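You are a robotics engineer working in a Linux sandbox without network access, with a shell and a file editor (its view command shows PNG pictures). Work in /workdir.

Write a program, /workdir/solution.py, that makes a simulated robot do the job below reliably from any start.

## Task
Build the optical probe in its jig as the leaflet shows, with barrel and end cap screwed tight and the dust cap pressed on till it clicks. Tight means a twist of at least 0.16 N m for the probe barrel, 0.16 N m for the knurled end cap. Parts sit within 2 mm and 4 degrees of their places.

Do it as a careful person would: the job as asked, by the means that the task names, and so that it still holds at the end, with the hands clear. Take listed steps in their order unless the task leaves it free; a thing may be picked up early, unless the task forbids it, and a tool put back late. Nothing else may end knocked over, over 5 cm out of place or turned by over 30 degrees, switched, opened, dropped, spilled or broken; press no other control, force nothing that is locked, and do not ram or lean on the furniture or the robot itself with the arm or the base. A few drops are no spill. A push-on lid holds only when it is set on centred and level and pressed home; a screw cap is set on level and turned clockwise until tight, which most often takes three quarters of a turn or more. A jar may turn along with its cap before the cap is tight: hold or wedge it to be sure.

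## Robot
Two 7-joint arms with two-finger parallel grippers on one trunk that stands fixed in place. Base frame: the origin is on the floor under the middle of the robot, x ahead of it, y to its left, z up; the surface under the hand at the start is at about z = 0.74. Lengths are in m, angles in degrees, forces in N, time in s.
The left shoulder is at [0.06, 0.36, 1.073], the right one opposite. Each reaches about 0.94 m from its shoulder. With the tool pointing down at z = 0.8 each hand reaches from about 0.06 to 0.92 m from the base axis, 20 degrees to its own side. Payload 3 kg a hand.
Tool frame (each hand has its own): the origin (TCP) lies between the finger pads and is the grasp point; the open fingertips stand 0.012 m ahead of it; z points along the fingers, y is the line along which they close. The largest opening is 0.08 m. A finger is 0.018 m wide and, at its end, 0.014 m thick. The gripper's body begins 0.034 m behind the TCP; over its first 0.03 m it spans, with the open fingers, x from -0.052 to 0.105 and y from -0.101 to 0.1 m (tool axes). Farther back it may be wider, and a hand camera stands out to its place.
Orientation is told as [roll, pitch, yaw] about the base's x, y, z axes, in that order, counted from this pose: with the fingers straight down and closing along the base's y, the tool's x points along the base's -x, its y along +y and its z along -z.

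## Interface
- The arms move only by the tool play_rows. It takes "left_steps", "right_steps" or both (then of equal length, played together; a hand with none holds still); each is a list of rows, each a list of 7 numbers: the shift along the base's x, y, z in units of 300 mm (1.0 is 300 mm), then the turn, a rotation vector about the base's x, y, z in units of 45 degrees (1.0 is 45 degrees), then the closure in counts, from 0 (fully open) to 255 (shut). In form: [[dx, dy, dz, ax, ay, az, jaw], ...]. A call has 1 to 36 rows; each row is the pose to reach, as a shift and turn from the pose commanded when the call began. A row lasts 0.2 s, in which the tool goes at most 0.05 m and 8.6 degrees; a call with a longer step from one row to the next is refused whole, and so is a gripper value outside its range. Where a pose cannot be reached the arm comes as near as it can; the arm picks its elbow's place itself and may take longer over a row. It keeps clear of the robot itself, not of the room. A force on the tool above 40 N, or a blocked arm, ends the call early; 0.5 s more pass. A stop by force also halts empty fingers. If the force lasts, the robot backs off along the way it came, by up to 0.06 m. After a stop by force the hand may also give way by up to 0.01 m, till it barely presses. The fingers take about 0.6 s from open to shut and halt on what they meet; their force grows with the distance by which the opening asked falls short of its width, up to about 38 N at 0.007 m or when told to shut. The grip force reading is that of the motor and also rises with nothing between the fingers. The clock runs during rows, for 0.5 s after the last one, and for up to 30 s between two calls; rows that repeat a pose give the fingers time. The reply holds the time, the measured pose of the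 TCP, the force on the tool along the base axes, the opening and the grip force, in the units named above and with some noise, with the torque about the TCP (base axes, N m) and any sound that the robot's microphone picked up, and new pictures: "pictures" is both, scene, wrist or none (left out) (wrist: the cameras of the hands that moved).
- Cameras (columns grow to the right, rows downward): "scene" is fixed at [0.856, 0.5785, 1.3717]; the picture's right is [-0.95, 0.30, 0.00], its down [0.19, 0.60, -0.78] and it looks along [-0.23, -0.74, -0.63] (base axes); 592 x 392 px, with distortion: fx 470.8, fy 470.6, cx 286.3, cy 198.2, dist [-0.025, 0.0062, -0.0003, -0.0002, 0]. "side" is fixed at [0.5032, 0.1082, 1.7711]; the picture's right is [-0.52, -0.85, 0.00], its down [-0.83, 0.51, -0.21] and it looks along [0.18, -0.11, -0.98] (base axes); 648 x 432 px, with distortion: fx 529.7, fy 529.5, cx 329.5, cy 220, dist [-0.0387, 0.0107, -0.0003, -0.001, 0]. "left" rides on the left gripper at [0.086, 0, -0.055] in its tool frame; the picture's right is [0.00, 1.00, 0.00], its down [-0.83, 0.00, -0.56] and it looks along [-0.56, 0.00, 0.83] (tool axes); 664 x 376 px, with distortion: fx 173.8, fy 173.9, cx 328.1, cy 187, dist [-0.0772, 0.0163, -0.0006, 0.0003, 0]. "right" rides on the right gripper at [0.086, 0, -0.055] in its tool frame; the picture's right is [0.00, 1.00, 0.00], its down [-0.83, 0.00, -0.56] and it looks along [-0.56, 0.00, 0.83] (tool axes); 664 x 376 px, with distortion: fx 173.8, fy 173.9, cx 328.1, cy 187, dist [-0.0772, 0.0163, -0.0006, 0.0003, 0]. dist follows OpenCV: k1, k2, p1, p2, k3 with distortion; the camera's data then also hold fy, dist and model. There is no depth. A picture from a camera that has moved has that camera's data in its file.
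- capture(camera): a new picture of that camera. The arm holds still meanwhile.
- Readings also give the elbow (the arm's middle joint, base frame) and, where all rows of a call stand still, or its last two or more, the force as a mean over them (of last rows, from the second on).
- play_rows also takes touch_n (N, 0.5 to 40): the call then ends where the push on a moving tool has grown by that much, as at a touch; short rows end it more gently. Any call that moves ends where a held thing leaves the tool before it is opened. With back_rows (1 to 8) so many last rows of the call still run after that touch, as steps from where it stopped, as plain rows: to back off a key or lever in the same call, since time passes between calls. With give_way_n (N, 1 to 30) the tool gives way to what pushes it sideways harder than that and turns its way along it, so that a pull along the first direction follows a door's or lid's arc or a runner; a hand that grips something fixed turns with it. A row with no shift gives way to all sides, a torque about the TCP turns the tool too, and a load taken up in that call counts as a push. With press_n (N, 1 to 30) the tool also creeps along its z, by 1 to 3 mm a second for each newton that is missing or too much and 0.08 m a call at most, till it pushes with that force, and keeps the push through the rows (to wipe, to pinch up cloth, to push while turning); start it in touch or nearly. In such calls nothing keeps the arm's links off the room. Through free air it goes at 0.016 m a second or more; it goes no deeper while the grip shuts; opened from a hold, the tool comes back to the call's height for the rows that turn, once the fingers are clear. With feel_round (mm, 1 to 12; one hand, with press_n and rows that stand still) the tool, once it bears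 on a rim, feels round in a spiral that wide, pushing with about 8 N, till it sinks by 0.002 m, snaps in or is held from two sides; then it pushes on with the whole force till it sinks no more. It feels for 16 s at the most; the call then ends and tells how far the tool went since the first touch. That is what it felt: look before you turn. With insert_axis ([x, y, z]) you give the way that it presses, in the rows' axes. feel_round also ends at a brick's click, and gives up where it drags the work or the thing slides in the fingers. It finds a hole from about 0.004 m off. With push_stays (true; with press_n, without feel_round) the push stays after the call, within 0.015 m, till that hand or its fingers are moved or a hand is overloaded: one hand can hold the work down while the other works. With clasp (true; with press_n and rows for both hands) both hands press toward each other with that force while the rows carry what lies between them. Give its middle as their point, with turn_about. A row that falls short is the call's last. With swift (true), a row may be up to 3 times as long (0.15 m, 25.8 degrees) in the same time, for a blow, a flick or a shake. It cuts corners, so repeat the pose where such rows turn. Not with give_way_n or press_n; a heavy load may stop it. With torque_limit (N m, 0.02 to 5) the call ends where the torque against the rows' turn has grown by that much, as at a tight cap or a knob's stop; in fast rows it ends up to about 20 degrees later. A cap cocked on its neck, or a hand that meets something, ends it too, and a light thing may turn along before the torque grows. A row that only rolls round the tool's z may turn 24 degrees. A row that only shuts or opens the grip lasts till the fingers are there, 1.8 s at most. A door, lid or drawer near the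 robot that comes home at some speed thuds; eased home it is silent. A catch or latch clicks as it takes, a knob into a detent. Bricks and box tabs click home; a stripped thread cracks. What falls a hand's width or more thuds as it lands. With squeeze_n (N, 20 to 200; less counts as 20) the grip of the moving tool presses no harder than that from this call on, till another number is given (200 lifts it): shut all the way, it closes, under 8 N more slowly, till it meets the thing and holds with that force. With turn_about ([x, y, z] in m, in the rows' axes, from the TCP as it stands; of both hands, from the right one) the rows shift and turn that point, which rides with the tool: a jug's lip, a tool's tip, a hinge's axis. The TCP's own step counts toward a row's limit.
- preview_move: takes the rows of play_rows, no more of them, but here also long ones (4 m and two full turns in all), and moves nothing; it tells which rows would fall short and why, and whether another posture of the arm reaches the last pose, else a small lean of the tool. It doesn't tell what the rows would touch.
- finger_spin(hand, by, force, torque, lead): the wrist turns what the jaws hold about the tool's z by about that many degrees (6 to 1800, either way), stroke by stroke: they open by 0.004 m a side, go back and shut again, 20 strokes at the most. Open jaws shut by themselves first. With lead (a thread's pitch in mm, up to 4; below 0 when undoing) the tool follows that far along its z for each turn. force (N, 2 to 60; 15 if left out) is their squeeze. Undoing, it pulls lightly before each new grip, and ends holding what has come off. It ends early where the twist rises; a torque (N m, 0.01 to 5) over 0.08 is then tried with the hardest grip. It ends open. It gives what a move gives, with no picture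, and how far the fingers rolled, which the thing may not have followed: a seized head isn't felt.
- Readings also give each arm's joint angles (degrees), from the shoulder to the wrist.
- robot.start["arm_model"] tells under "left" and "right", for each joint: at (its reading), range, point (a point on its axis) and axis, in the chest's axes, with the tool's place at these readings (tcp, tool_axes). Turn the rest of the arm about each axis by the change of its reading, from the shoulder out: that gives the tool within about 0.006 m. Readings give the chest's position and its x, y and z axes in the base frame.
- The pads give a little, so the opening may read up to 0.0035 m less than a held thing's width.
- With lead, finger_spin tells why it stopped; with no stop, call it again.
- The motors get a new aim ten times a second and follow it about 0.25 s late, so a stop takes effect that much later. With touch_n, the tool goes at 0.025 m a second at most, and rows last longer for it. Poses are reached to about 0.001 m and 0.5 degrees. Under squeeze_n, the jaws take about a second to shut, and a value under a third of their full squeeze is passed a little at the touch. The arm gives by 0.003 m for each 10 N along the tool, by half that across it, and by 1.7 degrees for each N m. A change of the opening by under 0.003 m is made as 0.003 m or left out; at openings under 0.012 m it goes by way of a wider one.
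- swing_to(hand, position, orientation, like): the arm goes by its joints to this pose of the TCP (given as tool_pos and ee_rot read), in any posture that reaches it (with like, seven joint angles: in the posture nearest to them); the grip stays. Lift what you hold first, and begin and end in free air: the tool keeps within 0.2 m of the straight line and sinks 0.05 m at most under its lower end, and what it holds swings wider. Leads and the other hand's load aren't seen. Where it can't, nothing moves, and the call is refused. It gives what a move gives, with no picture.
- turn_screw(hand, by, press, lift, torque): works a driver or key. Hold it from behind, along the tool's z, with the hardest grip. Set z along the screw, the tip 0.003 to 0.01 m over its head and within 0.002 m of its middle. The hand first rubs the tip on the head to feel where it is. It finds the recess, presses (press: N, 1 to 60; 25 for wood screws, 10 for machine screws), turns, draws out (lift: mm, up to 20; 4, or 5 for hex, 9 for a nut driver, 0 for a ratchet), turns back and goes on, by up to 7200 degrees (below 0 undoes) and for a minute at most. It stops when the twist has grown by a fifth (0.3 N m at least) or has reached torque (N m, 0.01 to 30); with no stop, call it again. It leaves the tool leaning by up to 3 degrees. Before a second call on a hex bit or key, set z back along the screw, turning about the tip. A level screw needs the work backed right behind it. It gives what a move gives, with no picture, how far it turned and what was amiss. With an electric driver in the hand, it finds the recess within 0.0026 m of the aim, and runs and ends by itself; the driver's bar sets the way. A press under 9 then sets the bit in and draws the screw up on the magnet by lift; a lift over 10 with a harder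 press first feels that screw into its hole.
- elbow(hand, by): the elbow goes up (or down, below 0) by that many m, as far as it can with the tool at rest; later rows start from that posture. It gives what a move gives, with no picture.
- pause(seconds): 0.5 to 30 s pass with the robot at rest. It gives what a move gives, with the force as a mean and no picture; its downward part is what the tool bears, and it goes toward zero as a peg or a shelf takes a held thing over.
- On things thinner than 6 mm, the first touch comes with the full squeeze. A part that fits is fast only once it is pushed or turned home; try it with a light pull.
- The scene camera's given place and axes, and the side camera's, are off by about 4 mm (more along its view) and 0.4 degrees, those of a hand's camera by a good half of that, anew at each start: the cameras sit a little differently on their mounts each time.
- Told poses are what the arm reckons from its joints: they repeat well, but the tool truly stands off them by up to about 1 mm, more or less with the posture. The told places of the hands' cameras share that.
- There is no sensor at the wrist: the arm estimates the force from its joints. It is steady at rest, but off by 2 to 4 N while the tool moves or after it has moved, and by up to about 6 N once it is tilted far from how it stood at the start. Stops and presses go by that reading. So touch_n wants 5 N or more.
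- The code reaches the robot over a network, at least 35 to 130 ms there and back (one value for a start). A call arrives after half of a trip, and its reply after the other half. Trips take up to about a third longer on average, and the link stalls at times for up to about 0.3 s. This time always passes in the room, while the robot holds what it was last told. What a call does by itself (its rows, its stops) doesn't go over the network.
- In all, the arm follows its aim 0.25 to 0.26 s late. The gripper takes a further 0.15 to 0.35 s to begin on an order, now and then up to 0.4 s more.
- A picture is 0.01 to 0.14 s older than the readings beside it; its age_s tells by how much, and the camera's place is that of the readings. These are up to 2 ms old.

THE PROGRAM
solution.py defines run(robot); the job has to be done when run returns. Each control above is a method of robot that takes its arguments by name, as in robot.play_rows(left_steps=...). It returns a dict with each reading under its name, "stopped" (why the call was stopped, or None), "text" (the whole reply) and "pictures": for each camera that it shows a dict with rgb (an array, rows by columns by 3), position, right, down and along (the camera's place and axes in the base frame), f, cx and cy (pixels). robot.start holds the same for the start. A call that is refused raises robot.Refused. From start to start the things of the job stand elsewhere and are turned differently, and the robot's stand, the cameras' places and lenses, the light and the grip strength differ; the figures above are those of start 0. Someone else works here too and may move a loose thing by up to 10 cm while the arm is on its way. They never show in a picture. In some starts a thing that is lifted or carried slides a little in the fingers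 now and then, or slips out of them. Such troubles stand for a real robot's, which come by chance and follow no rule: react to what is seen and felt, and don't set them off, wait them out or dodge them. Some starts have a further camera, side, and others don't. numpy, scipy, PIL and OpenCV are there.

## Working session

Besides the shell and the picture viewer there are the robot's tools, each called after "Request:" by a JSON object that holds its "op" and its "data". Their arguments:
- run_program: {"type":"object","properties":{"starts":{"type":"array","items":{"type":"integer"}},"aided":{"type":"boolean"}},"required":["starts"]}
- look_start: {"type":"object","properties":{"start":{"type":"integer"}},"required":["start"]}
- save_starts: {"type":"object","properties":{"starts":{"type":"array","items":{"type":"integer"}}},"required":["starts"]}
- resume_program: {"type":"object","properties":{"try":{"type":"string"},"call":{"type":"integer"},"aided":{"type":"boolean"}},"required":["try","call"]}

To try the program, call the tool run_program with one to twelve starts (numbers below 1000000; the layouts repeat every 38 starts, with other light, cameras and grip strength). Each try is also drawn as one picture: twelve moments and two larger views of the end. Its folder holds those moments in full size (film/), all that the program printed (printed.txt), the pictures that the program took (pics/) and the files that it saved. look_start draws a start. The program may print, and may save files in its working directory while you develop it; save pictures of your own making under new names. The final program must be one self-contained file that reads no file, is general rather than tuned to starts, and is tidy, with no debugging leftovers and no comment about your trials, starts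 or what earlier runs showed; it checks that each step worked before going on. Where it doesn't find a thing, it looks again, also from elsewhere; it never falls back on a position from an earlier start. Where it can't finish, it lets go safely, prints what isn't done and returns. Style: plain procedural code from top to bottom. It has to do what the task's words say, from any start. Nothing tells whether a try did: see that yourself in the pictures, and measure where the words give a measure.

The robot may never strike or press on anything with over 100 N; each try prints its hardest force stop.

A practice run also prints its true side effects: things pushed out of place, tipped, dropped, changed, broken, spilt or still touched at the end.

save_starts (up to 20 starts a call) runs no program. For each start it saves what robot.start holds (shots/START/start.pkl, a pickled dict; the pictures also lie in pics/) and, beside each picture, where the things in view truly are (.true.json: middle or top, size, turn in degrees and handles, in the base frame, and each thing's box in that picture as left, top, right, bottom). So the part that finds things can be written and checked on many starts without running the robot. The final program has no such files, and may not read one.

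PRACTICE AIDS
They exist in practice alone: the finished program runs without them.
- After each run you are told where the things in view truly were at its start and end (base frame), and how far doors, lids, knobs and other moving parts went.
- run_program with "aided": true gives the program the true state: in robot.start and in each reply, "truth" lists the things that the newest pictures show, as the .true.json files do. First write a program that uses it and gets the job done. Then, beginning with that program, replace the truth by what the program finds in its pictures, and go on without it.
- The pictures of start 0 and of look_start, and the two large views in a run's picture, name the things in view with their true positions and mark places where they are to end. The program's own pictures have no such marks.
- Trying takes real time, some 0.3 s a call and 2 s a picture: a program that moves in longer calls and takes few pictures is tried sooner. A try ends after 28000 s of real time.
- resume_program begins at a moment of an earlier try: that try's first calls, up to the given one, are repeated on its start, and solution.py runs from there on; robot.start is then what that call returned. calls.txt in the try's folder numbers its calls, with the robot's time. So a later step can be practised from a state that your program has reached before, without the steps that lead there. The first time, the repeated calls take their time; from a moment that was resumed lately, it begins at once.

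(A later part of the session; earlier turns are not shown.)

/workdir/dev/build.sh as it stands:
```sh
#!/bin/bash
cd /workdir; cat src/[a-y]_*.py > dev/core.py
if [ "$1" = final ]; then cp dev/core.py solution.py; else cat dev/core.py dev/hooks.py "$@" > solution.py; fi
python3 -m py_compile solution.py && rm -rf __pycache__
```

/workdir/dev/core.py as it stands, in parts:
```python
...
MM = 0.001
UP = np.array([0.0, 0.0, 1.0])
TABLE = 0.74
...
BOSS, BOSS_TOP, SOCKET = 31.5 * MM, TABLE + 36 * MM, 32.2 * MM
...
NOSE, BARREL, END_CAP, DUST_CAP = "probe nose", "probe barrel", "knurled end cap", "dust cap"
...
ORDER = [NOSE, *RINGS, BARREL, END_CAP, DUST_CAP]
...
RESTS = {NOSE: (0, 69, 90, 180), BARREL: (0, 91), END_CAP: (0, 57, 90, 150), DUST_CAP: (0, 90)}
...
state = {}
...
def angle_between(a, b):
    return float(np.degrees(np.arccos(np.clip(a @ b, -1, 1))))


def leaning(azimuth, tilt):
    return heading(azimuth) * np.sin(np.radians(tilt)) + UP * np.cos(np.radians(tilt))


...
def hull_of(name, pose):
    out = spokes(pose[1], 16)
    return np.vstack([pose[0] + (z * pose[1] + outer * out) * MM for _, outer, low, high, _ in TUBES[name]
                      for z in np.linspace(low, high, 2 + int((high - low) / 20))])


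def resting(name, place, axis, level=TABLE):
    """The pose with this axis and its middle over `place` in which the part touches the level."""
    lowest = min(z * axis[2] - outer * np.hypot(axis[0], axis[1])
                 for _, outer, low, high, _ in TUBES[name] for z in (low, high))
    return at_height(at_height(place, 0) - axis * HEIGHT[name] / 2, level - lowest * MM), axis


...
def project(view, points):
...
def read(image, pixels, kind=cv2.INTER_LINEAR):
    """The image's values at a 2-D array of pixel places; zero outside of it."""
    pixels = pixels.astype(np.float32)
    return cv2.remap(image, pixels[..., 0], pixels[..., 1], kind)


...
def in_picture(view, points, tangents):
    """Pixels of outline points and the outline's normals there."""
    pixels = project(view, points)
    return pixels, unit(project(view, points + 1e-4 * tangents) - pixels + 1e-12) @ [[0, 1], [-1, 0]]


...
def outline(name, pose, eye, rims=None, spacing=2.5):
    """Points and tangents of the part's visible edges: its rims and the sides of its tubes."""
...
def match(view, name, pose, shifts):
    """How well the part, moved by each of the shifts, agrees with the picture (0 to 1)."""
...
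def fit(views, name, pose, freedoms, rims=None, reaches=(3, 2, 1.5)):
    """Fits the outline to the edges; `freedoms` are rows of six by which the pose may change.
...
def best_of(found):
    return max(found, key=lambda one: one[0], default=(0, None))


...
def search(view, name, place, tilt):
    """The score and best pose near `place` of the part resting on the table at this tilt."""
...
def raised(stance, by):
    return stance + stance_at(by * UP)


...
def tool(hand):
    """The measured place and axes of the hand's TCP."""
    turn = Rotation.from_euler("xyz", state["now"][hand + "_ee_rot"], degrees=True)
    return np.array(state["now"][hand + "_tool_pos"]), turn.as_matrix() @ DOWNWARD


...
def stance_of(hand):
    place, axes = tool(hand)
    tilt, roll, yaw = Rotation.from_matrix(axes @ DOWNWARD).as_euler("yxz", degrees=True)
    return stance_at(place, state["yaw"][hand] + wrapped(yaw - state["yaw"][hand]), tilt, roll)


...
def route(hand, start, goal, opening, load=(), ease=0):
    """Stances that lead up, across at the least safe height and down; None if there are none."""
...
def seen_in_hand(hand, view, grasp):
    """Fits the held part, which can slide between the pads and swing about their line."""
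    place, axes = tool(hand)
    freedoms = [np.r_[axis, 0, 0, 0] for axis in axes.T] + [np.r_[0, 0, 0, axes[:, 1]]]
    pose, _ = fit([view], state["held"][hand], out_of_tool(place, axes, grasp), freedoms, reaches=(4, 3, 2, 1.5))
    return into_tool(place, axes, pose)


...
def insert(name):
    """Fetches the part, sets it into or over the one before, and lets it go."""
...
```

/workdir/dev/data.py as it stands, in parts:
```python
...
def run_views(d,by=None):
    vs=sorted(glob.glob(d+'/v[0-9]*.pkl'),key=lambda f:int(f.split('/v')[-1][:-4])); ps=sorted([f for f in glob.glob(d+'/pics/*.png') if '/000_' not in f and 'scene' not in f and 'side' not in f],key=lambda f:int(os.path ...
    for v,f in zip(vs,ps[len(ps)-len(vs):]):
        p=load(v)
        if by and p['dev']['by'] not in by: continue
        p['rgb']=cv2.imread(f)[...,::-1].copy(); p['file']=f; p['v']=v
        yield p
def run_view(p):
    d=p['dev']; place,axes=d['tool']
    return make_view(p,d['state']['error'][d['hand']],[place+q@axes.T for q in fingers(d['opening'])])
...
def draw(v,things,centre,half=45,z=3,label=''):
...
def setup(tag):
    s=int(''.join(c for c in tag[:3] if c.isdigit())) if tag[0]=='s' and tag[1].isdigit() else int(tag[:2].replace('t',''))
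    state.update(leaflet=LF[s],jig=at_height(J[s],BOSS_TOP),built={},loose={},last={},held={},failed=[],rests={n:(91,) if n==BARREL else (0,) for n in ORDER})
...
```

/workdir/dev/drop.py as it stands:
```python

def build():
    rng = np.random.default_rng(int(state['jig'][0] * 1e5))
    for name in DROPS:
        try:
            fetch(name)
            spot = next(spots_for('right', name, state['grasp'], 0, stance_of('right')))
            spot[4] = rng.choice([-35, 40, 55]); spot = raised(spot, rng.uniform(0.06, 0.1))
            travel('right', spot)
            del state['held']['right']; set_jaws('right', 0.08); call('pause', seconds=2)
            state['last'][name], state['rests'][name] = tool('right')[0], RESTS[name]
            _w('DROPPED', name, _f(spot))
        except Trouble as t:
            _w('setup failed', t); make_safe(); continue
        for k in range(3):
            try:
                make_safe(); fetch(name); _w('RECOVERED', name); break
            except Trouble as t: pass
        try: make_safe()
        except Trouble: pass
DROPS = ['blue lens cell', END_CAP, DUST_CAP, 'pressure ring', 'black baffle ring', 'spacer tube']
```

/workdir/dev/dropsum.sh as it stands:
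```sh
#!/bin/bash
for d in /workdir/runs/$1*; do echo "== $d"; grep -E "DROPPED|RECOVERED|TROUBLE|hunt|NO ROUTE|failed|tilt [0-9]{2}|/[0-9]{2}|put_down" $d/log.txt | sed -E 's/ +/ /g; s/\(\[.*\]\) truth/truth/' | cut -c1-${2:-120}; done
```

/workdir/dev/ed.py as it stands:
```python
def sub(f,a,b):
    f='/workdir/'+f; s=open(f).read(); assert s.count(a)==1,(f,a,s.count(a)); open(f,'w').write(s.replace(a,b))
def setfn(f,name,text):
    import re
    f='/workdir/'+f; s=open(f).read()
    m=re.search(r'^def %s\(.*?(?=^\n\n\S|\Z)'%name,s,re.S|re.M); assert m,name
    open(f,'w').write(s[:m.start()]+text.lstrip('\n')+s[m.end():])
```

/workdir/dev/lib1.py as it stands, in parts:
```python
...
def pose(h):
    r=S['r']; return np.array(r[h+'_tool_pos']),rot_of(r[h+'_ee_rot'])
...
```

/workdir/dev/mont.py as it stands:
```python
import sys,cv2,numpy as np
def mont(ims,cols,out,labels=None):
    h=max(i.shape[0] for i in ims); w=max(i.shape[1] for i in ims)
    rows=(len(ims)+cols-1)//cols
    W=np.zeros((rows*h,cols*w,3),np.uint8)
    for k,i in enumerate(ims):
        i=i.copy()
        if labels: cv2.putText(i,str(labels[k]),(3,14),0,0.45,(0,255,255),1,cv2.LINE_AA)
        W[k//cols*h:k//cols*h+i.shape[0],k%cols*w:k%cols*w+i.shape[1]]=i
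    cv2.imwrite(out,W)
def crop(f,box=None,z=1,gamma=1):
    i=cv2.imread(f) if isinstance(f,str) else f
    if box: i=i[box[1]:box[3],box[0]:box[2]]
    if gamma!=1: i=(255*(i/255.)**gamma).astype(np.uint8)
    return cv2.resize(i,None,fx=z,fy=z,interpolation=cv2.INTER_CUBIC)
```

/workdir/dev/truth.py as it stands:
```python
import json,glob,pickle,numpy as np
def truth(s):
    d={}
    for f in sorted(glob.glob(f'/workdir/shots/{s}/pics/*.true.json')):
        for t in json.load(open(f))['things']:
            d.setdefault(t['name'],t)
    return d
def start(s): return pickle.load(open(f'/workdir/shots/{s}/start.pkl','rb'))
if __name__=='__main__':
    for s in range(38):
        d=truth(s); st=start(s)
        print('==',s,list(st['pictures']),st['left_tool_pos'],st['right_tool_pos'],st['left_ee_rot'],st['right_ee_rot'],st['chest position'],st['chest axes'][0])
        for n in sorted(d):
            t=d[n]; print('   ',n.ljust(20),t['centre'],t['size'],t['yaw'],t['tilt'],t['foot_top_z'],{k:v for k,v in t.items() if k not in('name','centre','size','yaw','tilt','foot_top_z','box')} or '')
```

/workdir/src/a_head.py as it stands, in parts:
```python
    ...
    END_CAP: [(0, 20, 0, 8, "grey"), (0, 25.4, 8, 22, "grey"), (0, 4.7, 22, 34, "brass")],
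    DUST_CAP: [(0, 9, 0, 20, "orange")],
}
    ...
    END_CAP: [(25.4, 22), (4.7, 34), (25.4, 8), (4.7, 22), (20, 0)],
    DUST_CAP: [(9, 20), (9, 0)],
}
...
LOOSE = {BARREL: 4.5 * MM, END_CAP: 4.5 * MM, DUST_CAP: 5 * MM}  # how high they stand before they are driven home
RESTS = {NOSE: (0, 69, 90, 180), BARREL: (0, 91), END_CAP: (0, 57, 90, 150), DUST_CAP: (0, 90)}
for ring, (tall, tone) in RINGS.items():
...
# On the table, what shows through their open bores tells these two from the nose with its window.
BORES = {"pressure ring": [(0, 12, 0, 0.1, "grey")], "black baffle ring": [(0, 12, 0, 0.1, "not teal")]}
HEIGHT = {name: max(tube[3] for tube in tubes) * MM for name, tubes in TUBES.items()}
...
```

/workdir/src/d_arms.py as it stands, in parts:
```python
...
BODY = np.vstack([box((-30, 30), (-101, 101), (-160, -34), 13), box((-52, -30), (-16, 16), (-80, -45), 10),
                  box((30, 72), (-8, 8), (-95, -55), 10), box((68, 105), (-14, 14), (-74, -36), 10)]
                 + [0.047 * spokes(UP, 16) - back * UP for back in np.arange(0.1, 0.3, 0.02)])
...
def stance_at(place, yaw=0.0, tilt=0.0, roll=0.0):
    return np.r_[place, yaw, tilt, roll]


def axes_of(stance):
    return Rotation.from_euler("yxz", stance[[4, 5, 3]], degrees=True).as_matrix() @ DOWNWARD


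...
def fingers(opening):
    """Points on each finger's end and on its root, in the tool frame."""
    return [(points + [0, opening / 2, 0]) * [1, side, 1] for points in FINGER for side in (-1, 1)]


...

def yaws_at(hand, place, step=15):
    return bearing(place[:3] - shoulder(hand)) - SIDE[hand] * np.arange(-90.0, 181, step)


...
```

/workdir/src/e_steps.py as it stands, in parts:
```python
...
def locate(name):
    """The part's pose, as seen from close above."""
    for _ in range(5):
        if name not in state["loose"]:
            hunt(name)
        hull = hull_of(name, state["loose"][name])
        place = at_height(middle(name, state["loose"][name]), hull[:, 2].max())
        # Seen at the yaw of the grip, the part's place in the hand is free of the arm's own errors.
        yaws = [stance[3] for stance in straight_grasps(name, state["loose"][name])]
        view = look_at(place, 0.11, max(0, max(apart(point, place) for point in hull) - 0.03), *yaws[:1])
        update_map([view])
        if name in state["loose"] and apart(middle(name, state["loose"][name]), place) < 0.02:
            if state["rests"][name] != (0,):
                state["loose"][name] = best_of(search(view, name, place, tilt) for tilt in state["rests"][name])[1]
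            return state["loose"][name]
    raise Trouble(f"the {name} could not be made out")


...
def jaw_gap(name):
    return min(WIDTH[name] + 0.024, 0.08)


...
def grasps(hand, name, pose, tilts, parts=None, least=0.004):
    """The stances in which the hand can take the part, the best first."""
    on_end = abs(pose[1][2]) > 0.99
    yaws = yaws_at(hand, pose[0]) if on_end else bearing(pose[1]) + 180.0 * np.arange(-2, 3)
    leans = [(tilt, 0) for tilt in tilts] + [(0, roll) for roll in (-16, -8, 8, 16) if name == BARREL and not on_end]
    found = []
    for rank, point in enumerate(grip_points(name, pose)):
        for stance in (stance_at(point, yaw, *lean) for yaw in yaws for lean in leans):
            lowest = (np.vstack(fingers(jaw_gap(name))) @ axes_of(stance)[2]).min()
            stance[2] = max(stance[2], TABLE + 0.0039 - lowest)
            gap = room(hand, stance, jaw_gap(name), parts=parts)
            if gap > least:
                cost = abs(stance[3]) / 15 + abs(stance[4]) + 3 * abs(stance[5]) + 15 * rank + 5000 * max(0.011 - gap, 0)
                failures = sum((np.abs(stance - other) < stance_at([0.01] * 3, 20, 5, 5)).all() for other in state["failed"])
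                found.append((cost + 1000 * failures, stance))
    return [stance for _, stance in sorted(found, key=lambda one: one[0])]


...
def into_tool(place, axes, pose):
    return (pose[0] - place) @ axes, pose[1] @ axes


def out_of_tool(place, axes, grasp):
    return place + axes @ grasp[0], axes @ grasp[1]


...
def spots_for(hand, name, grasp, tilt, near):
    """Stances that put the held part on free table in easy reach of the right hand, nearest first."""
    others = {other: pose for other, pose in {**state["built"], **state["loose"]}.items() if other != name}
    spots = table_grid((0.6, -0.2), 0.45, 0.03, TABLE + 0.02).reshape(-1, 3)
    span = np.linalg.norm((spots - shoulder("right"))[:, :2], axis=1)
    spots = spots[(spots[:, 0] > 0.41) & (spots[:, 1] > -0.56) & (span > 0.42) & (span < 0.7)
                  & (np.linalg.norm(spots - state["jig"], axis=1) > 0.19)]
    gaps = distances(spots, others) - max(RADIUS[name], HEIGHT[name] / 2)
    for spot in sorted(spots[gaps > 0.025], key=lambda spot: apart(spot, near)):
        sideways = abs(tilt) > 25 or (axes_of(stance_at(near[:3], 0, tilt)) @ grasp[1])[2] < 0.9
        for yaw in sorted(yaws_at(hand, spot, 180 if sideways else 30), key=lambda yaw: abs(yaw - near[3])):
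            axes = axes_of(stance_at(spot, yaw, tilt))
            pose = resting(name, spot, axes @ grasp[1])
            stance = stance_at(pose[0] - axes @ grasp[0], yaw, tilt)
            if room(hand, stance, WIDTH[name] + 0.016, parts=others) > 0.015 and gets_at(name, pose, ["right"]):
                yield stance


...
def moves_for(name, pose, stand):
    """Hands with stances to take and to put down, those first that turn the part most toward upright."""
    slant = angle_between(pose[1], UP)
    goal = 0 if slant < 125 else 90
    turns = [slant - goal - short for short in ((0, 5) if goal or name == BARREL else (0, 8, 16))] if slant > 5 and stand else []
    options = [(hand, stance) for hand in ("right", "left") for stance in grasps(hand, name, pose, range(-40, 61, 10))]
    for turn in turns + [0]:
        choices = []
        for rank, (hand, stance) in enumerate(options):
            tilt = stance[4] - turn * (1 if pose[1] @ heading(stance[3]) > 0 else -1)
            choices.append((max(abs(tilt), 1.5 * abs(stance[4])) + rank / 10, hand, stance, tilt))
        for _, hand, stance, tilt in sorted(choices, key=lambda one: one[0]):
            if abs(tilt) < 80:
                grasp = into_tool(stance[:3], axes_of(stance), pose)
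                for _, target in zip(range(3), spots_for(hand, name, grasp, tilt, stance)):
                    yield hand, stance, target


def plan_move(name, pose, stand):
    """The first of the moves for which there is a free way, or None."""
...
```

```bash
cd /workdir && grep -B3 -E "force on|40 N" runs/028_start0/log.txt | sed -E 's/ +/ /g' | cut -c1-200 | head -8; cat > dev/t24.py <<'E'
from data import *
import sys
def evidence(view,name,pose):
    points,tangents=outline(name,pose,view['place'],spacing=1.5)
    pixels,normals=in_picture(view,points,tangents)
    length=np.linalg.norm(project(view,points+1e-3*tangents)-pixels,axis=1)*1.5
    doubled=np.stack([normals[:,0]**2-normals[:,1]**2,2*normals[:,0]*normals[:,1]],1)
    a=(read(view['edges'],pixels[None])[0]*doubled).sum(1)
    return (length*a).sum(),length.sum()
ims=[]
for d,ns,name in [('runs/028_start0',(567,584,600,624),'pressure ring'),('runs/028_start29',(106,110,162,176,183,198),'pressure ring')]:
    for p in run_views(d,['look_at']):
        n=int(os.path.basename(p['v'])[1:-4])
        if n not in ns: continue
        v=run_view(p); state.update(p['dev']['state']); T={t['name']:t for t in p['dev']['truth']}
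        c=np.array(T[name]['centre']); out=[]; row=[]
        for t in RESTS[name]:
            s,q=search(v,name,c,t)
            if q: e=evidence(v,name,q); out.append('%d: %.2f e%.2f %.0f/%.0f'%(t,s,match({**v,'paint':None},name,q,np.zeros((1,3)))[0],*e)); row.append((s,t,q))
        print(n,T[name]['tilt'],' | '.join(out))
        ims.append(draw(v,[(name,max(row,key=lambda r:r[0])[2])],c,half=55,z=2,label=str(n)))
mont(ims,5,'view/a.png')
E
python3 dev/t24.py
```

```text
 1200.4 624 -> ([0.5316 -0.2261 0.7535] [0.836 -0.0667 0.5446]) truth err [0.1 1.3 9.4] tilt 180/57 az 104
 1200.4 624 move_aside pressure ring ([0.5316 -0.2261 0.7535] [0.836 -0.0667 0.5446])
 1200.4 624 take right pressure ring [0.5491 -0.2275 0.7689 175.4 -20 0]
 1219.8 632 ! play_rows stopped in row 1 (right hand): the force on the tool passed its limit at 40 N (the readings are from after the stop); the commanded pose is now the me 
567 180 0: 0.23 e0.41 182/584 | 57: 0.44 e0.44 185/511 | 90: 0.27 e0.27 64/354 | 180: 0.31 e0.46 216/531Traceback (most recent call last):
  File "/workdir/dev/t24.py", line 16, in <module>
    c=np.array(T[name]['centre']); out=[]; row=[]
               ~^^^^^^
KeyError: 'pressure ring'
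```

View /workdir/view/a.png

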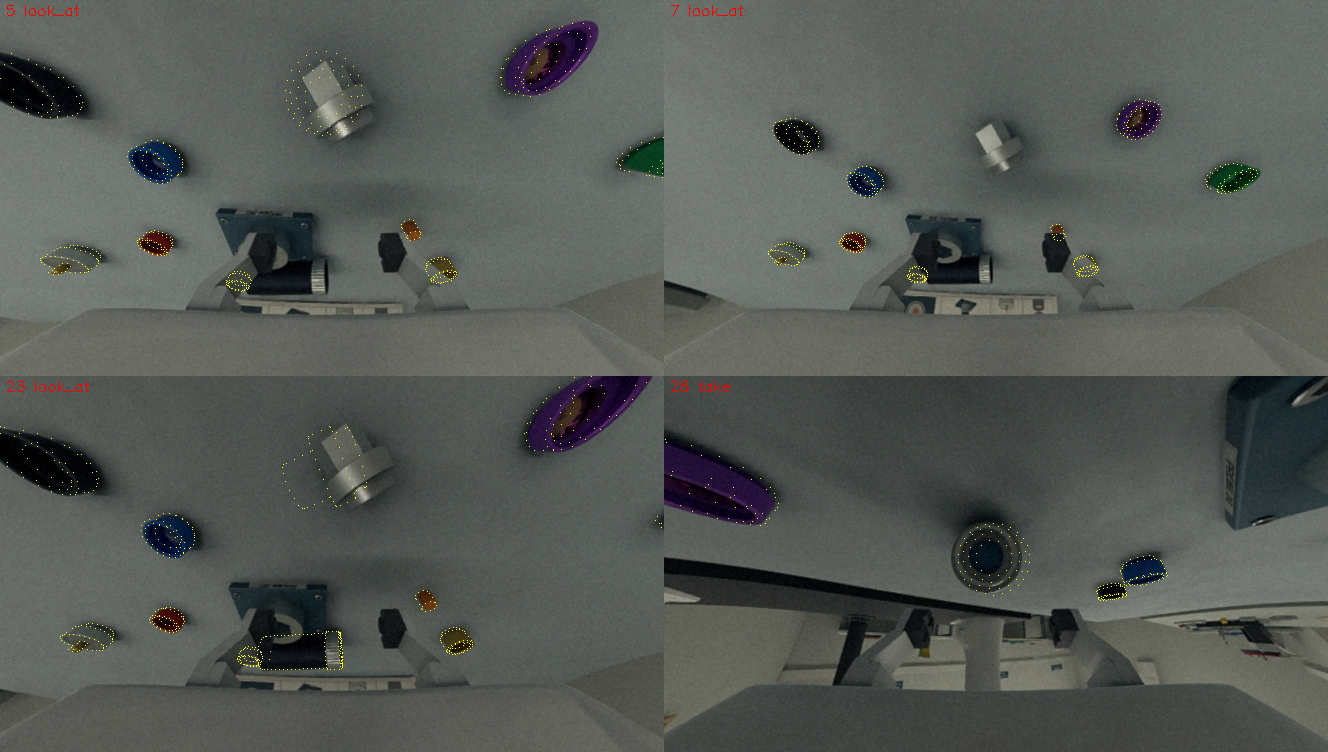

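```bash
cd /workdir && sed -i "s/c=np.array(T\[name\]\['centre'\]);/T.setdefault(name,{'centre':middle(name,state['loose'][name]) if name in state['loose'] else None,'tilt':'?'}); c=np.array(T[name]['centre']);/; s/out.append('%d: %.2f e%.2f %.0f\/%.0f'%(t,s,match({\*\*v,'paint':None},name,q,np.zeros((1,3)))\[0\],\*e))/out.append('%d: %.2f e%.2f %.0f\/%.0f'%(t,s,match({**v,'paint':None},name,q,np.zeros((1,3)))[0],*e))/" dev/t24.py; python3 dev/t24.py; awk '$2>=624 && $2<=633' runs/028_start0/log.txt | cut -c1-150 | tail -4
```

```text
567 180 0: 0.23 e0.41 182/584 | 57: 0.44 e0.44 185/511 | 90: 0.27 e0.27 64/354 | 180: 0.31 e0.46 216/531
584 ? 0: 0.71 e0.75 433/613 | 57: 0.51 e0.51 231/538 | 90: 0.29 e0.29 71/376 | 180: 0.88 e0.88 523/605
600 ? 0: 0.20 e0.33 159/742 | 57: 0.44 e0.44 223/644 | 90: 0.26 e0.26 88/464 | 180: 0.22 e0.48 259/640
624 180 0: 0.20 e0.35 179/732 | 57: 0.46 e0.46 209/630 | 90: 0.25 e0.25 67/562 | 180: 0.24 e0.39 208/723
106 0 0: 0.22 e0.32 129/679 | 57: 0.00 e0.47 226/611 | 90: 0.24 e0.24 62/413 | 180: 0.23 e0.35 156/656
110 0 0: 0.18 e0.35 135/523 | 57: 0.50 e0.50 194/486 | 90: 0.27 e0.27 58/361 | 180: 0.27 e0.45 178/513
162 180 0: 0.55 e0.56 316/637 | 57: 0.46 e0.46 211/614 | 90: 0.38 e0.42 100/386 | 180: 0.72 e0.81 502/634
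176 180 0: 0.19 e0.33 149/661 | 57: 0.16 e0.34 148/604 | 90: 0.25 e0.25 66/413 | 180: 0.20 e0.38 169/592
183 180 0: 0.26 e0.35 173/649 | 57: 0.36 e0.36 159/602 | 90: 0.20 e0.20 39/327 | 180: 0.29 e0.42 188/582
198 ? 0: 0.32 e0.41 188/594 | 57: 0.40 e0.40 179/598 | 90: 0.27 e0.28 86/457 | 180: 0.35 e0.41 183/585
 1200.4 624      take right pressure ring [0.5491 -0.2275 0.7689 175.4 -20 0]
 1219.8 632          ! play_rows stopped in row 1 (right hand): the force on the tool passed its limit at 40 N (the readings are from after the stop);
 1219.8 632        TROUBLE the pressure ring is not between the fingers
 1219.8 632  make_safe
```

View /workdir/view/a.png

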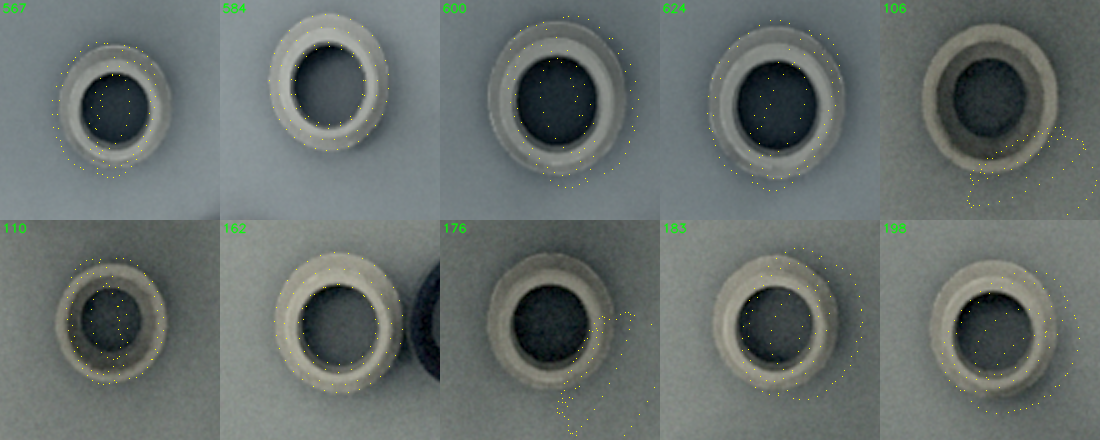

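```bash
cd /workdir && python3 - <<'E'
import sys; sys.path.insert(0,'dev')
from ed import *
sub('src/a_head.py','''BORES = {"pressure ring": [(0, 12, 0, 0.1, "grey")], "black baffle ring": [(0, 12, 0, 0.1, "not teal")]}''','''BORES = {name: [(0, 12, 0, 0.1, "not teal")] for name in ("pressure ring", "black baffle ring")}''')
E
dev/build.sh; sed -i "s/        print(n,T\[name\]\['tilt'\],' | '.join(out))/        q=max(row,key=lambda r:r[0])[2]; print(n,T[name]['tilt'],' | '.join(o.split(' e')[0]+' e'+o.split(' e')[1][:4] for o in out),[(pn,round(float(read(v['paint'][pn],project(v,f)[None]).mean()),2)) for pn,f in skin(v,name,q)])/" dev/t24.py; python3 dev/t24.py; cat dev/t8.py | head -30
```

```text
567 180 0: 0.71 e0.71 | 57: 0.52 e0.52 | 90: 0.27 e0.27 | 180: 0.85 e0.85 [('grey', 1.0), ('grey', 1.0), ('not teal', 1.0)]
584 ? 0: 0.75 e0.75 | 57: 0.51 e0.51 | 90: 0.29 e0.29 | 180: 0.88 e0.88 [('grey', 1.0), ('not teal', 1.0)]
600 ? 0: 0.69 e0.69 | 57: 0.46 e0.46 | 90: 0.26 e0.26 | 180: 0.85 e0.85 [('grey', 1.0), ('not teal', 1.0)]
624 180 0: 0.70 e0.70 | 57: 0.45 e0.45 | 90: 0.25 e0.25 | 180: 0.85 e0.85 [('grey', 1.0), ('not teal', 1.0)]
106 0 0: 0.78 e0.82 | 57: 0.51 e0.52 | 90: 0.24 e0.24 | 180: 0.48 e0.65 [('grey', 0.64), ('grey', 1.0), ('not teal', 0.97)]
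110 0 0: 0.82 e0.82 | 57: 0.54 e0.54 | 90: 0.27 e0.27 | 180: 0.73 e0.73 [('grey', 0.84), ('grey', 1.0), ('not teal', 1.0)]
162 180 0: 0.63 e0.63 | 57: 0.42 e0.42 | 90: 0.38 e0.42 | 180: 0.81 e0.81 [('grey', 1.0), ('not teal', 1.0)]
176 180 0: 0.59 e0.59 | 57: 0.44 e0.44 | 90: 0.25 e0.25 | 180: 0.76 e0.76 [('grey', 1.0), ('not teal', 1.0)]
183 180 0: 0.60 e0.60 | 57: 0.43 e0.43 | 90: 0.20 e0.20 | 180: 0.81 e0.81 [('grey', 1.0), ('grey', 1.0), ('not teal', 1.0)]
198 ? 0: 0.60 e0.60 | 57: 0.43 e0.43 | 90: 0.27 e0.28 | 180: 0.76 e0.76 [('grey', 1.0), ('not teal', 1.0)]
from data import *
from multiprocessing import Pool
J=load('dev/jigs.pkl'); LF=load('dev/leafs.pkl')
def one(a):
    cv2.setNumThreads(1)
    tag,p,T=a; s=int(''.join(c for c in tag[:3] if c.isdigit())) if tag[0]=='s' and tag[-1] in 'lr' and tag[1].isdigit() else int(tag[:2].replace('t',''))
    state.update(leaflet=LF[s],jig=at_height(J[s],BOSS_TOP),built={},loose={},last={},held={},rests={n:(91,) if n==BARREL else (0,) for n in ORDER})
    v=view_of(p); known={}; out=[]
    for n in [n for n in ORDER if n not in PLAIN]+PLAIN:
        sc,pose=find_part(v,n,free_table(v,known))
        t=T.get(n); vis=t is not None and in_sight(v,t['centre'])
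        err=apart(middle(n,pose),t['centre']) if t and pose else 9
        if sc>SEEN: known[n]=pose
        out.append((tag,n,vis,sc,err,wrapped(bearing(pose[1])-t['yaw']) if n==BARREL and err<0.02 else 0,v['place'][2]))
    return out
if __name__=='__main__':
    R=sum(Pool(2).map(one,list(samples()),4),[])
    for n in ORDER:
        r=[x for x in R if x[1]==n]; ok=[x for x in r if x[4]<0.012]; bad=sorted([(round(x[3],2),x[0],round(x[4]*1000)) for x in r if x[4]>=0.012 and x[3]>0.3])[::-1]
        print(n,len(ok),'score',np.percentile([x[3] for x in ok],[0,5,25,50]).round(2),'low',[(x[0],round(x[3],2)) for x in ok if x[2] and x[3]<SEEN][:5],'missed',[x[0] for x in r if x[2] and x[4]>=0.012][:8],'false',bad[:6], [round(x[5]) for x in ok if abs(x[5])>3] or '')
```

```bash
cd /workdir && (OMP_NUM_THREADS=1 python3 dev/t8.py > /tmp/t8.txt 2>&1 &); python3 - <<'E'
import sys; sys.path.insert(0,'dev')
from ed import *
sub('src/e_steps.py','''            stance = stance_at(pose[0] - axes @ grasp[0], yaw, tilt)
''','''            stance = stance_at(pose[0] - axes @ grasp[0], yaw, tilt)
            stance[2] += np.clip(lowest_stance(stance) - stance[2], 0, 0.012)
''')
sub('src/e_steps.py','''            lowest = (np.vstack(fingers(jaw_gap(name))) @ axes_of(stance)[2]).min()
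            stance[2] = max(stance[2], TABLE + 0.0039 - lowest)
''','''            stance[2] = max(stance[2], lowest_stance(stance, body=False))
''')
sub('src/d_arms.py','''def yaws_at(''','''def lowest_stance(stance, body=True):
    """The least height of the TCP at which the fingers, and the body too, keep off the table."""
    upward = axes_of(stance)[2]
    return TABLE + max(0.0039 - (np.vstack(fingers(0.07)) @ upward).min(), body * (0.0111 - (BODY @ upward).min()))


def yaws_at(''')
sub('src/e_steps.py','''    turns = [slant - goal - short for short in ((0, 5) if goal or name == BARREL else (0, 8, 16))] if slant > 5 and stand else []
    options = [(hand, stance) for hand in ("right", "left") for stance in grasps(hand, name, pose, range(-40, 61, 10))]
''','''    shorts = (0, 5) if name == BARREL else (0, 10, 15, 20, 25)  # it falls the rest of the way
    turns = [slant - goal - short for short in shorts] if slant > 5 and stand else []
    tilts = range(-40, 61, 10 if name == BARREL or slant < 5 else 5)
    options = [(hand, stance) for hand in ("right", "left") for stance in grasps(hand, name, pose, tilts)]
''')
E
cat > dev/t25.py <<'E'
from data import *
import sys,time
setup('s0'); state['jig']=np.array([0.71,-0.1,BOSS_TOP]); T=truth(0)
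for n in ORDER:
    t=T[n]; state['loose'][n]=resting(n,t['centre'],leaning(t['yaw'],91) if n==BARREL else UP)
rng=np.random.default_rng(1)
for n in ['blue lens cell','pressure ring',DUST_CAP,END_CAP,NOSE]:
    for tilt in RESTS[n][1:]:
        for place in ([0.6,-0.38,0],[0.55,0.15,0]):
            old=state['loose'][n]; pose=resting(n,np.array(place),leaning(rng.uniform(0,360),tilt)); state['loose'][n]=pose
            t=time.time(); pl=plan_move(n,pose,True); state['loose'][n]=old
            if pl:
                h,s,g=pl; gr=into_tool(s[:3],axes_of(s),pose); q=out_of_tool(g[:3],axes_of(g),gr)
                print(n[:8],tilt,h[0],'%.0f>%.0f'%(s[4],g[4]),'ends %.0f'%angle_between(q[1],UP),'drop %.0f'%(1000*(hull_of(n,q)[:,2].min()-TABLE)),'%.0fs'%(time.time()-t),end=' || ')
            else: print(n[:8],tilt,None,'%.0fs'%(time.time()-t),end=' || ')
        print(flush=True)
E
dev/build.sh; python3 dev/t25.py
```

```text
blue len 57 r -15>42 ends 0 drop 0 0s || blue len 57 r -20>37 ends 0 drop 0 0s || 
blue len 90 r 50>-30 ends 10 drop 8 3s || blue len 90 r -25>55 ends 10 drop 4 5s || 
blue len 180 r -20>60 ends 100 drop 11 16s || blue len 180 r -20>60 ends 100 drop 11 23s || 
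pressure 57 r -20>37 ends 0 drop 0 1s || pressure 57 r -15>42 ends 0 drop 0 1s || 
pressure 90 r -15>60 ends 15 drop 8 1s || pressure 90 l -25>55 ends 10 drop 4 5s || 
pressure 180 r -20>60 ends 100 drop 11 26s || pressure 180 r -20>60 ends 100 drop 11 32s || 
dust cap 90 r 45>-30 ends 15 drop 11 7s || dust cap 90 r -20>55 ends 15 drop 7 9s || 
knurled  57 r 30>-27 ends 0 drop 4 1s || knurled  57 r -20>37 ends 0 drop 0 1s || 
knurled  90 r 50>-30 ends 10 drop 8 5s || knurled  90 r 50>-30 ends 10 drop 8 6s || 
knurled  150 r 30>-30 ends 90 drop 6 1s || knurled  150 l -25>35 ends 90 drop 0 1s || 
probe no 69 r -25>44 ends 0 drop 0 1s || probe no 69 r 30>-39 ends 0 drop 8 1s || 
probe no 90 r -10>70 ends 10 drop 2 0s || probe no 90 r -25>65 ends 0 drop 0 2s || 
probe no 180 r -5>65 ends 110 drop 12 17s || probe no 180 r -5>65 ends 110 drop 12 22s || 
```

```bash
cd /workdir && python3 - <<'E'
import sys; sys.path.insert(0,'dev')
from ed import *
sub('src/a_head.py','DUST_CAP: [(0, 9, 0, 20, "orange")],','DUST_CAP: [(4.8, 9, 0, 13, "orange"), (0, 9, 13, 20, "orange")],')
sub('src/a_head.py','DUST_CAP: [(9, 20), (9, 0)],','DUST_CAP: [(9, 20), (9, 0), (4.8, 0)],')
sub('src/a_head.py','DUST_CAP: (0, 90)}','DUST_CAP: (0, 90, 180)}')
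sub('src/e_steps.py','''                state["loose"][name] = best_of(search(view, name, place, tilt) for tilt in state["rests"][name])[1]
''','''                # Of the ways to rest that fit alike, the one that explains more edges is the true one.
                found = [search(view, name, place, tilt) for tilt in state["rests"][name]]
                state["loose"][name] = best_of((score * len(outline(name, pose, view["place"])[0]) ** 0.3, pose)
                                               for score, pose in found if pose)[1]
''')
sub('dev/drop.py','''            spot[4] = rng.choice([-35, 40, 55]); spot = raised(spot, rng.uniform(0.06, 0.1))
''','''            spot = raised(spot, rng.uniform(0.07, 0.1))
            for tilt in rng.permutation([-35, -50, 50, 65]):
                spot[4] = tilt
                if route('right', stance_of('right'), spot, 0.05, [hull_of(name, state['grasp'])]): break
''')
sub('dev/drop.py',"range(3)","range(2)")
sub('dev/dropsum.sh','DROPPED|RECOVERED|TROUBLE|hunt|NO ROUTE|failed|tilt [0-9]{2}|/[0-9]{2}|put_down','DROPPED|RECOVERED|TROUBLE|failed|tilt [0-9]{2}|/[0-9]{2}|!')
sub('dev/dropsum.sh',"truth/'","truth/; s/^ [0-9.]+ //; s/ truth err//; s/(DROPPED [a-z ]+).*/\\1/; s/ az .*//'")
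E
dev/build.sh dev/drop.py; sleep 120; cat /tmp/t8.txt | cut -c1-330
```

```text
(no output)
```

Request:
{"op": "run_program", "data": {"starts": [38,29], "aided": true}}

```text
start 38: the program ran to its end; ended at 574 s after 285 calls; force stops 0; side effects: none; picture: runs/029_start38/film.png
truly, at the start (base frame, m): probe nose middle [0.626, 0.003, 0.764], turned 94.0 degrees; blue lens cell middle [0.827, -0.381, 0.751], turned 55.0 degrees; spacer tube middle [0.816, -0.105, 0.753], turned -174.0 degrees; red aperture stop middle [0.713, -0.355, 0.749], turned -59.0 degrees; green lens cell middle [0.509, -0.051, 0.75], turned 134.0 degrees; black baffle ring middle [0.767, -0.23, 0.749], turned -65.0 degrees; purple filter cell middle [0.74, 0.138, 0.749], turned -39.0 degrees; pressure ring middle [0.533, -0.205, 0.749], turned 61.0 degrees; probe barrel middle [0.755, -0.005, 0.765], turned -48.0 degrees; knurled end cap middle [0.698, -0.495, 0.757], turned 1.0 degrees; dust cap middle [0.575, -0.272, 0.75], turned 178.0 degrees
truly, at the end (base frame, m): probe nose middle [0.626, 0.003, 0.764], turned 94.0 degrees; blue lens cell middle [0.75, -0.41, 0.751], turned -7.0 degrees; spacer tube middle [0.569, -0.41, 0.753], turned 130.0 degrees; red aperture stop middle [0.713, -0.355, 0.749], turned -59.0 degrees; green lens cell middle [0.509, -0.051, 0.75], turned 134.0 degrees; black baffle ring middle [0.599, -0.32, 0.749], turned 111.0 degrees; purple filter cell middle [0.74, 0.138, 0.749], turned -39.0 degrees; pressure ring middle [0.451, -0.2, 0.749], turned 61.0 degrees; probe barrel middle [0.755, -0.005, 0.765], turned -48.0 degrees; knurled end cap middle [0.72, -0.501, 0.757], turned 30.0 degrees; dust cap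 middle [0.646, -0.258, 0.75], turned 177.0 degrees
Not done: probe nose, blue lens cell, spacer tube, red aperture stop, green lens cell, black baffle ring, purple filter cell, pressure ring, probe barrel, knurled end cap, dust cap.

start 29: the program ran to its end; ended at 852 s after 413 calls; force stops 0; side effects: none; picture: runs/029_start29/film.png
truly, at the start (base frame, m): probe nose middle [0.55, -0.102, 0.764], turned -44.0 degrees; blue lens cell middle [0.547, -0.248, 0.751], turned 61.0 degrees; spacer tube middle [0.722, 0.125, 0.753], turned 112.0 degrees; red aperture stop middle [0.687, -0.323, 0.749], turned 22.0 degrees; green lens cell middle [0.509, 0.259, 0.75], turned -123.0 degrees; black baffle ring middle [0.489, -0.316, 0.749], turned -106.0 degrees; purple filter cell middle [0.445, 0.079, 0.749], turned -9.0 degrees; pressure ring middle [0.785, -0.221, 0.749], turned 57.0 degrees; probe barrel middle [0.731, -0.125, 0.765], turned -87.0 degrees; knurled end cap middle [0.739, -0.483, 0.757], turned -114.0 degrees; dust cap middle [0.816, -0.057, 0.75], turned -4.0 degrees; probe leaflet middle [0.973, -0.1, 0.873], turned -90.0 degrees
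truly, at the end (base frame, m): probe nose middle [0.55, -0.102, 0.764], turned -44.0 degrees; blue lens cell middle [0.571, -0.35, 0.751], turned 82.0 degrees; spacer tube middle [0.631, 0.04, 0.753], turned 133.0 degrees; red aperture stop middle [0.687, -0.323, 0.749], turned 22.0 degrees; green lens cell middle [0.509, 0.259, 0.75], turned -123.0 degrees; black baffle ring middle [0.482, -0.26, 0.749], turned 59.0 degrees; purple filter cell middle [0.445, 0.079, 0.749], turned -9.0 degrees; pressure ring middle [0.662, -0.531, 0.749], turned 85.0 degrees; probe barrel middle [0.731, -0.125, 0.765], turned -87.0 degrees; knurled end cap middle [0.75, -0.47, 0.757], turned -114.0 degrees; dust cap middle [0.481, -0.021, 0.75], turned -1.0 degrees
Not done: probe nose, blue lens cell, spacer tube, red aperture stop, green lens cell, black baffle ring, purple filter cell, pressure ring, probe barrel, knurled end cap, dust cap.
```

```bash
cd /workdir && dev/dropsum.sh 029 | head -90
```

```text
== /workdir/runs/029_start29
44 DROPPED blue lens cell 
51 -> [-0.8 2. 0. ] tilt 180/180
77 RECOVERED blue lens cell
95 ! play_rows {'heard': 'thud'}
96 DROPPED knurled end cap 
112 RECOVERED knurled end cap
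142 DROPPED dust cap 
148 -> [-1.4 1.9 0. ] tilt 90/90
152 TROUBLE the dust cap is no longer where it was
158 -> [-0.4 2.1 0. ] tilt 90/90
189 RECOVERED dust cap
206 DROPPED pressure ring 
228 -> [0. 2.2 0. ] tilt 180/180
245 -> [-0.3 1.2 0. ] tilt 180/180
268 RECOVERED pressure ring
282 ! play_rows {'heard': 'thud'}
283 DROPPED black baffle ring 
290 -> [-0.9 1.8 0. ] tilt 180/180
319 RECOVERED black baffle ring
357 ! play_rows {'heard': 'thud'}
358 DROPPED spacer tube 
364 -> [-1.3 1.9 0. ] tilt 180/180
383 -> [-0.6 1.7 0. ] tilt 90/90
404 RECOVERED spacer tube
== /workdir/runs/029_start38
42 DROPPED blue lens cell 
54 RECOVERED blue lens cell
73 DROPPED knurled end cap 
88 RECOVERED knurled end cap
97 TROUBLE the dust cap is no longer where it was
97 setup failed the dust cap is no longer where it was
113 ! play_rows {'heard': 'thud'}
114 DROPPED pressure ring 
132 -> [ 0.2 -1.5 0. ] tilt 180/180
162 RECOVERED pressure ring
181 DROPPED black baffle ring 
187 -> [ 1.1 -1. 0. ] tilt 180/180
213 RECOVERED black baffle ring
244 DROPPED spacer tube 
250 -> [ 0.4 -1.4 0. ] tilt 180/180
277 RECOVERED spacer tube
```

```bash
cd /workdir && cat /tmp/t8.txt | cut -c1-260; for d in runs/020_start{0,1,3,6}; do echo $d; grep -A1 "check_grasp" $d/log.txt | grep -- "->" | sed -E 's/.*-> +\(([0-9.]+) (\[[^]]*\]).*err (\[[^]]*\]) tilt ([0-9]+).*/\1 \3 \4;/; s/ +/ /g' | tr '\n' ' '; echo; done
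```

```text
probe nose 63 score [0.27 0.41 0.52 0.55] low [('s11r', 0.27), ('s20r', 0.43), ('s23l', 0.41), ('s28l', 0.29), ('s29r', 0.41)] missed [] false [(0.33, 's33r', 411), (0.3, '14red', 438)] 
blue lens cell 61 score [0.49 0.55 0.63 0.71] low [] missed [] false [] 
spacer tube 64 score [0.45 0.64 0.74 0.77] low [] missed [] false [] 
red aperture stop 58 score [0.47 0.6  0.79 0.83] low [] missed [] false [] 
green lens cell 68 score [0.48 0.66 0.69 0.72] low [] missed ['s27r'] false [] 
black baffle ring 50 score [0.47 0.53 0.68 0.79] low [] missed ['s33r', 's34l'] false [(0.54, 't7sur0', 374)] 
purple filter cell 67 score [0.59 0.69 0.73 0.77] low [] missed ['33dust'] false [] 
pressure ring 57 score [0.53 0.55 0.68 0.75] low [] missed ['s24r', 's36r', '14sur3'] false [(0.51, 's34l', 383), (0.45, 's37l', 366), (0.39, 's33l', 201), (0.39, 's30l', 220), (0.37, 's16l', 549), (0.36, 't4sur0', 255)] 
probe barrel 53 score [0.38 0.41 0.63 0.7 ] low [('29barrel', 0.42), ('29dust', 0.38), ('29pressure', 0.39), ('t4barrel', 0.41), ('t4nose', 0.41)] missed ['s3r', 's36r'] false [(0.68, 's3r', 17), (0.31, 's30r', 814)] [-178, 3, 8, -88, 6, 7, 6]
knurled end cap 56 score [0.36 0.47 0.55 0.63] low [('s17r', 0.36), ('s21r', 0.45), ('12sur5', 0.45)] missed ['s34l'] false [] 
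dust cap 61 score [0.31 0.7  0.75 0.82] low [('12sur1', 0.31)] missed [] false [] 
runs/020_start0
0.8119 [ 1.2 1.1 -0.3] 0; 0.6552 [ 1.5 1.3 -0.4] 0; 0.01394 [1.4 0.8 0.3] 0; 0.2643 [0.7 0.7 0. ] 0; 0.1035 [1.7 0.6 0. ] 0; 0.4171 [1.3 1.4 0.1] 0; 0.6131 [ 2.3 1.2 -0.2] 0; 0.6118 [ 0.3 0.9 -0.6] 0; 0.6689 [1.3 1.7 0.4] 1; 0.3008 [ 0.8 1.6 -0.3] 1; 0.1218 [ 1.8 1. -0. ] 0; 1.353 [0.8 1.1 0.4] 0; 
runs/020_start1
0.4029 [-1.6 -1. -0.4] 0; 0.2164 [-1.7 -1. -0.3] 0; 0.1861 [-2.3 -0.9 0.2] 0; 0.1447 [-1.3 -1. -0.2] 0; 0.0644 [-2.4 -1.1 -0.3] 0; 0.09358 [-2.1 -0.6 0.3] 0; 0.7314 [-2.5 -1.3 -0.1] 0; 0.3503 [-3. -1.2 -0.3] 0; 0.4701 [-1.6 -1.5 0.2] 1; 0.4549 [-2.7 -1.6 -0.7] 1; 0.1884 [-1.8 -0.9 0.1] 1; 0.6968 [-1.9 -1.2 -0.5] 0; 
runs/020_start3
0.8798 [-0.7 1.9 -0.3] 0; 0.7163 [-1.5 1.2 -0.3] 0; 0.07967 [-1.1 1.9 -0. ] 0; 0.2045 [-1. 1.7 -0.2] 0; 1.538 [-0.9 1.7 0.3] 0; 0.4028 [-0.8 1.7 -0.6] 0; 0.3235 [-0.6 1.4 -0.1] 0; 0.3541 [0.3 2.2 0.3] 0; 0.3228 [-1.6 1.6 0.3] 0; 0.6859 [-1.5 1.4 -0.2] 0; 0.1928 [-1. 1.5 0.4] 0; 0.8877 [-2.1 1.7 -0.2] 0; 
runs/020_start6
0.6284 [1.4 0.4 0.3] 0; 0.3024 [ 1.1 -0.2 -0.2] 0; 0.09075 [ 0.9 1. -0.8] 0; 0.2297 [ 1.7 -0. 0.3] 1; 0.1476 [ 2.1 0.1 -0.4] 0; 0.05095 [0.9 0.1 0.6] 0; 0.8229 [ 1.4 0.6 -0.5] 0; 0.1234 [ 1.4 0.4 -0.7] 0; 0.6893 [ 1.8 -0.2 0.1] 0; 0.2694 [ 1.2 1.2 -0.5] 0; 0.3607 [ 1.7 1.1 -0.1] 0; 1.548 [0.5 0.9 0.3] 1; 
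```

```bash
cd /workdir && python3 - <<'E'
import sys; sys.path.insert(0,'dev')
from ed import *
setfn('src/e_steps.py','seen_in_hand','''def seen_in_hand(hand, view, grasp):
    """Fits the held part, which can slide between the pads and swing about their line."""
    name, (place, axes) = state["held"][hand], tool(hand)
    foot, axis = out_of_tool(place, axes, grasp)
    slides = np.array([[x, 0, z] for x in range(-8, 9) for z in range(-6, 15)]) * MM
    scores = match({**view, "paint": None}, name, (foot, axis), slides @ axes.T) - 8 * np.linalg.norm(slides, axis=1)
    freedoms = [np.r_[axis, 0, 0, 0] for axis in axes.T] + [np.r_[0, 0, 0, axes[:, 1]]]
    pose, _ = fit([view], name, (foot + axes @ slides[scores.argmax()], axis), freedoms, reaches=(4, 3, 2, 1.5))
    return into_tool(place, axes, pose)
''')
E
dev/build.sh; cat > dev/t26.py <<'E'
from data import *
import core,collections
R=collections.defaultdict(list)
for d in ['runs/020_start0','runs/020_start3','runs/020_start6','runs/020_start1','runs/027_start29']:
    for p in run_views(d,['check_grasp']):
        v=run_view(p); st=p['dev']['state']; state.update(st); h=p['dev']['hand']; core.tool=lambda h:p['dev']['tool']
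        name=st['held'][h]; g,before=st['as taken']; place,axes=p['dev']['tool']
        a0=seen_in_hand(h,v,before)
        def px(a,b): 
            q=[project(v,hull_of(name,out_of_tool(place,axes,s))) for s in (a,b)]; return np.abs(q[1]-q[0])[:,1].mean()
        R['none'].append([*(1000*(a0[0]-before[0])),px(a0,before)])
        for label,(dx,dz,rot) in dict(z3=(0,3,0),z6=(0,6,0),z10=(0,10,0),x4=(4,0,0),xm4=(-4,2,0),r8=(0,2,8),rm8=(0,2,-8)).items():
            Q=Rotation.from_euler('y',-rot,degrees=True); prior=(Q.apply(before[0]-np.array([dx,0,dz])*MM),Q.apply(before[1]))
            a=seen_in_hand(h,v,prior); R[label].append([*(1000*(a[0]-a0[0])),angle_between(a[1],a0[1])])
            if np.abs(a[0]-a0[0]).max()>0.003: R['bad'+label].append(name[-9:])
for k,r in R.items():
    if k.startswith('bad'): print(k,collections.Counter(r))
    else: print(k,len(r),np.percentile(np.abs(r),[50,90,100],axis=0).round(1).tolist())
E
python3 dev/t26.py
```

```text
none 50 [[0.5, 0.2, 0.3, 0.4], [1.4, 0.4, 0.7, 0.7], [2.4, 1.1, 2.4, 2.0]]
z3 50 [[0.0, 0.0, 0.0, 0.0], [0.0, 0.0, 0.0, 0.0], [5.2, 0.0, 5.2, 1.8]]
z6 50 [[0.0, 0.0, 0.0, 0.0], [0.0, 0.0, 0.0, 0.0], [5.2, 0.2, 5.2, 1.8]]
z10 50 [[0.0, 0.0, 0.0, 0.0], [0.0, 0.0, 0.0, 0.0], [5.2, 0.2, 5.2, 1.8]]
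x4 50 [[0.0, 0.0, 0.0, 0.0], [0.0, 0.0, 0.0, 0.0], [0.1, 0.0, 0.1, 0.1]]
xm4 50 [[0.0, 0.0, 0.0, 0.0], [0.0, 0.0, 0.0, 0.0], [5.2, 0.2, 5.2, 1.8]]
r8 50 [[1.3, 0.1, 1.0, 2.7], [5.0, 0.4, 3.9, 8.4], [8.7, 0.6, 6.3, 13.7]]
rm8 50 [[2.2, 0.2, 1.1, 5.2], [4.8, 0.3, 2.4, 6.8], [11.5, 0.5, 7.2, 8.3]]
badrm8 Counter({'robe nose': 7, 'sure ring': 4, 'be barrel': 2, 'ture stop': 1, 'ffle ring': 1})
badr8 Counter({'be barrel': 4, 'lens cell': 3, 'sure ring': 3, 'lter cell': 1, 'ffle ring': 1, 'robe nose': 1})
badz6 Counter({'sure ring': 2})
badz10 Counter({'sure ring': 2})
badxm4 Counter({'sure ring': 2})
badz3 Counter({'sure ring': 1})
```

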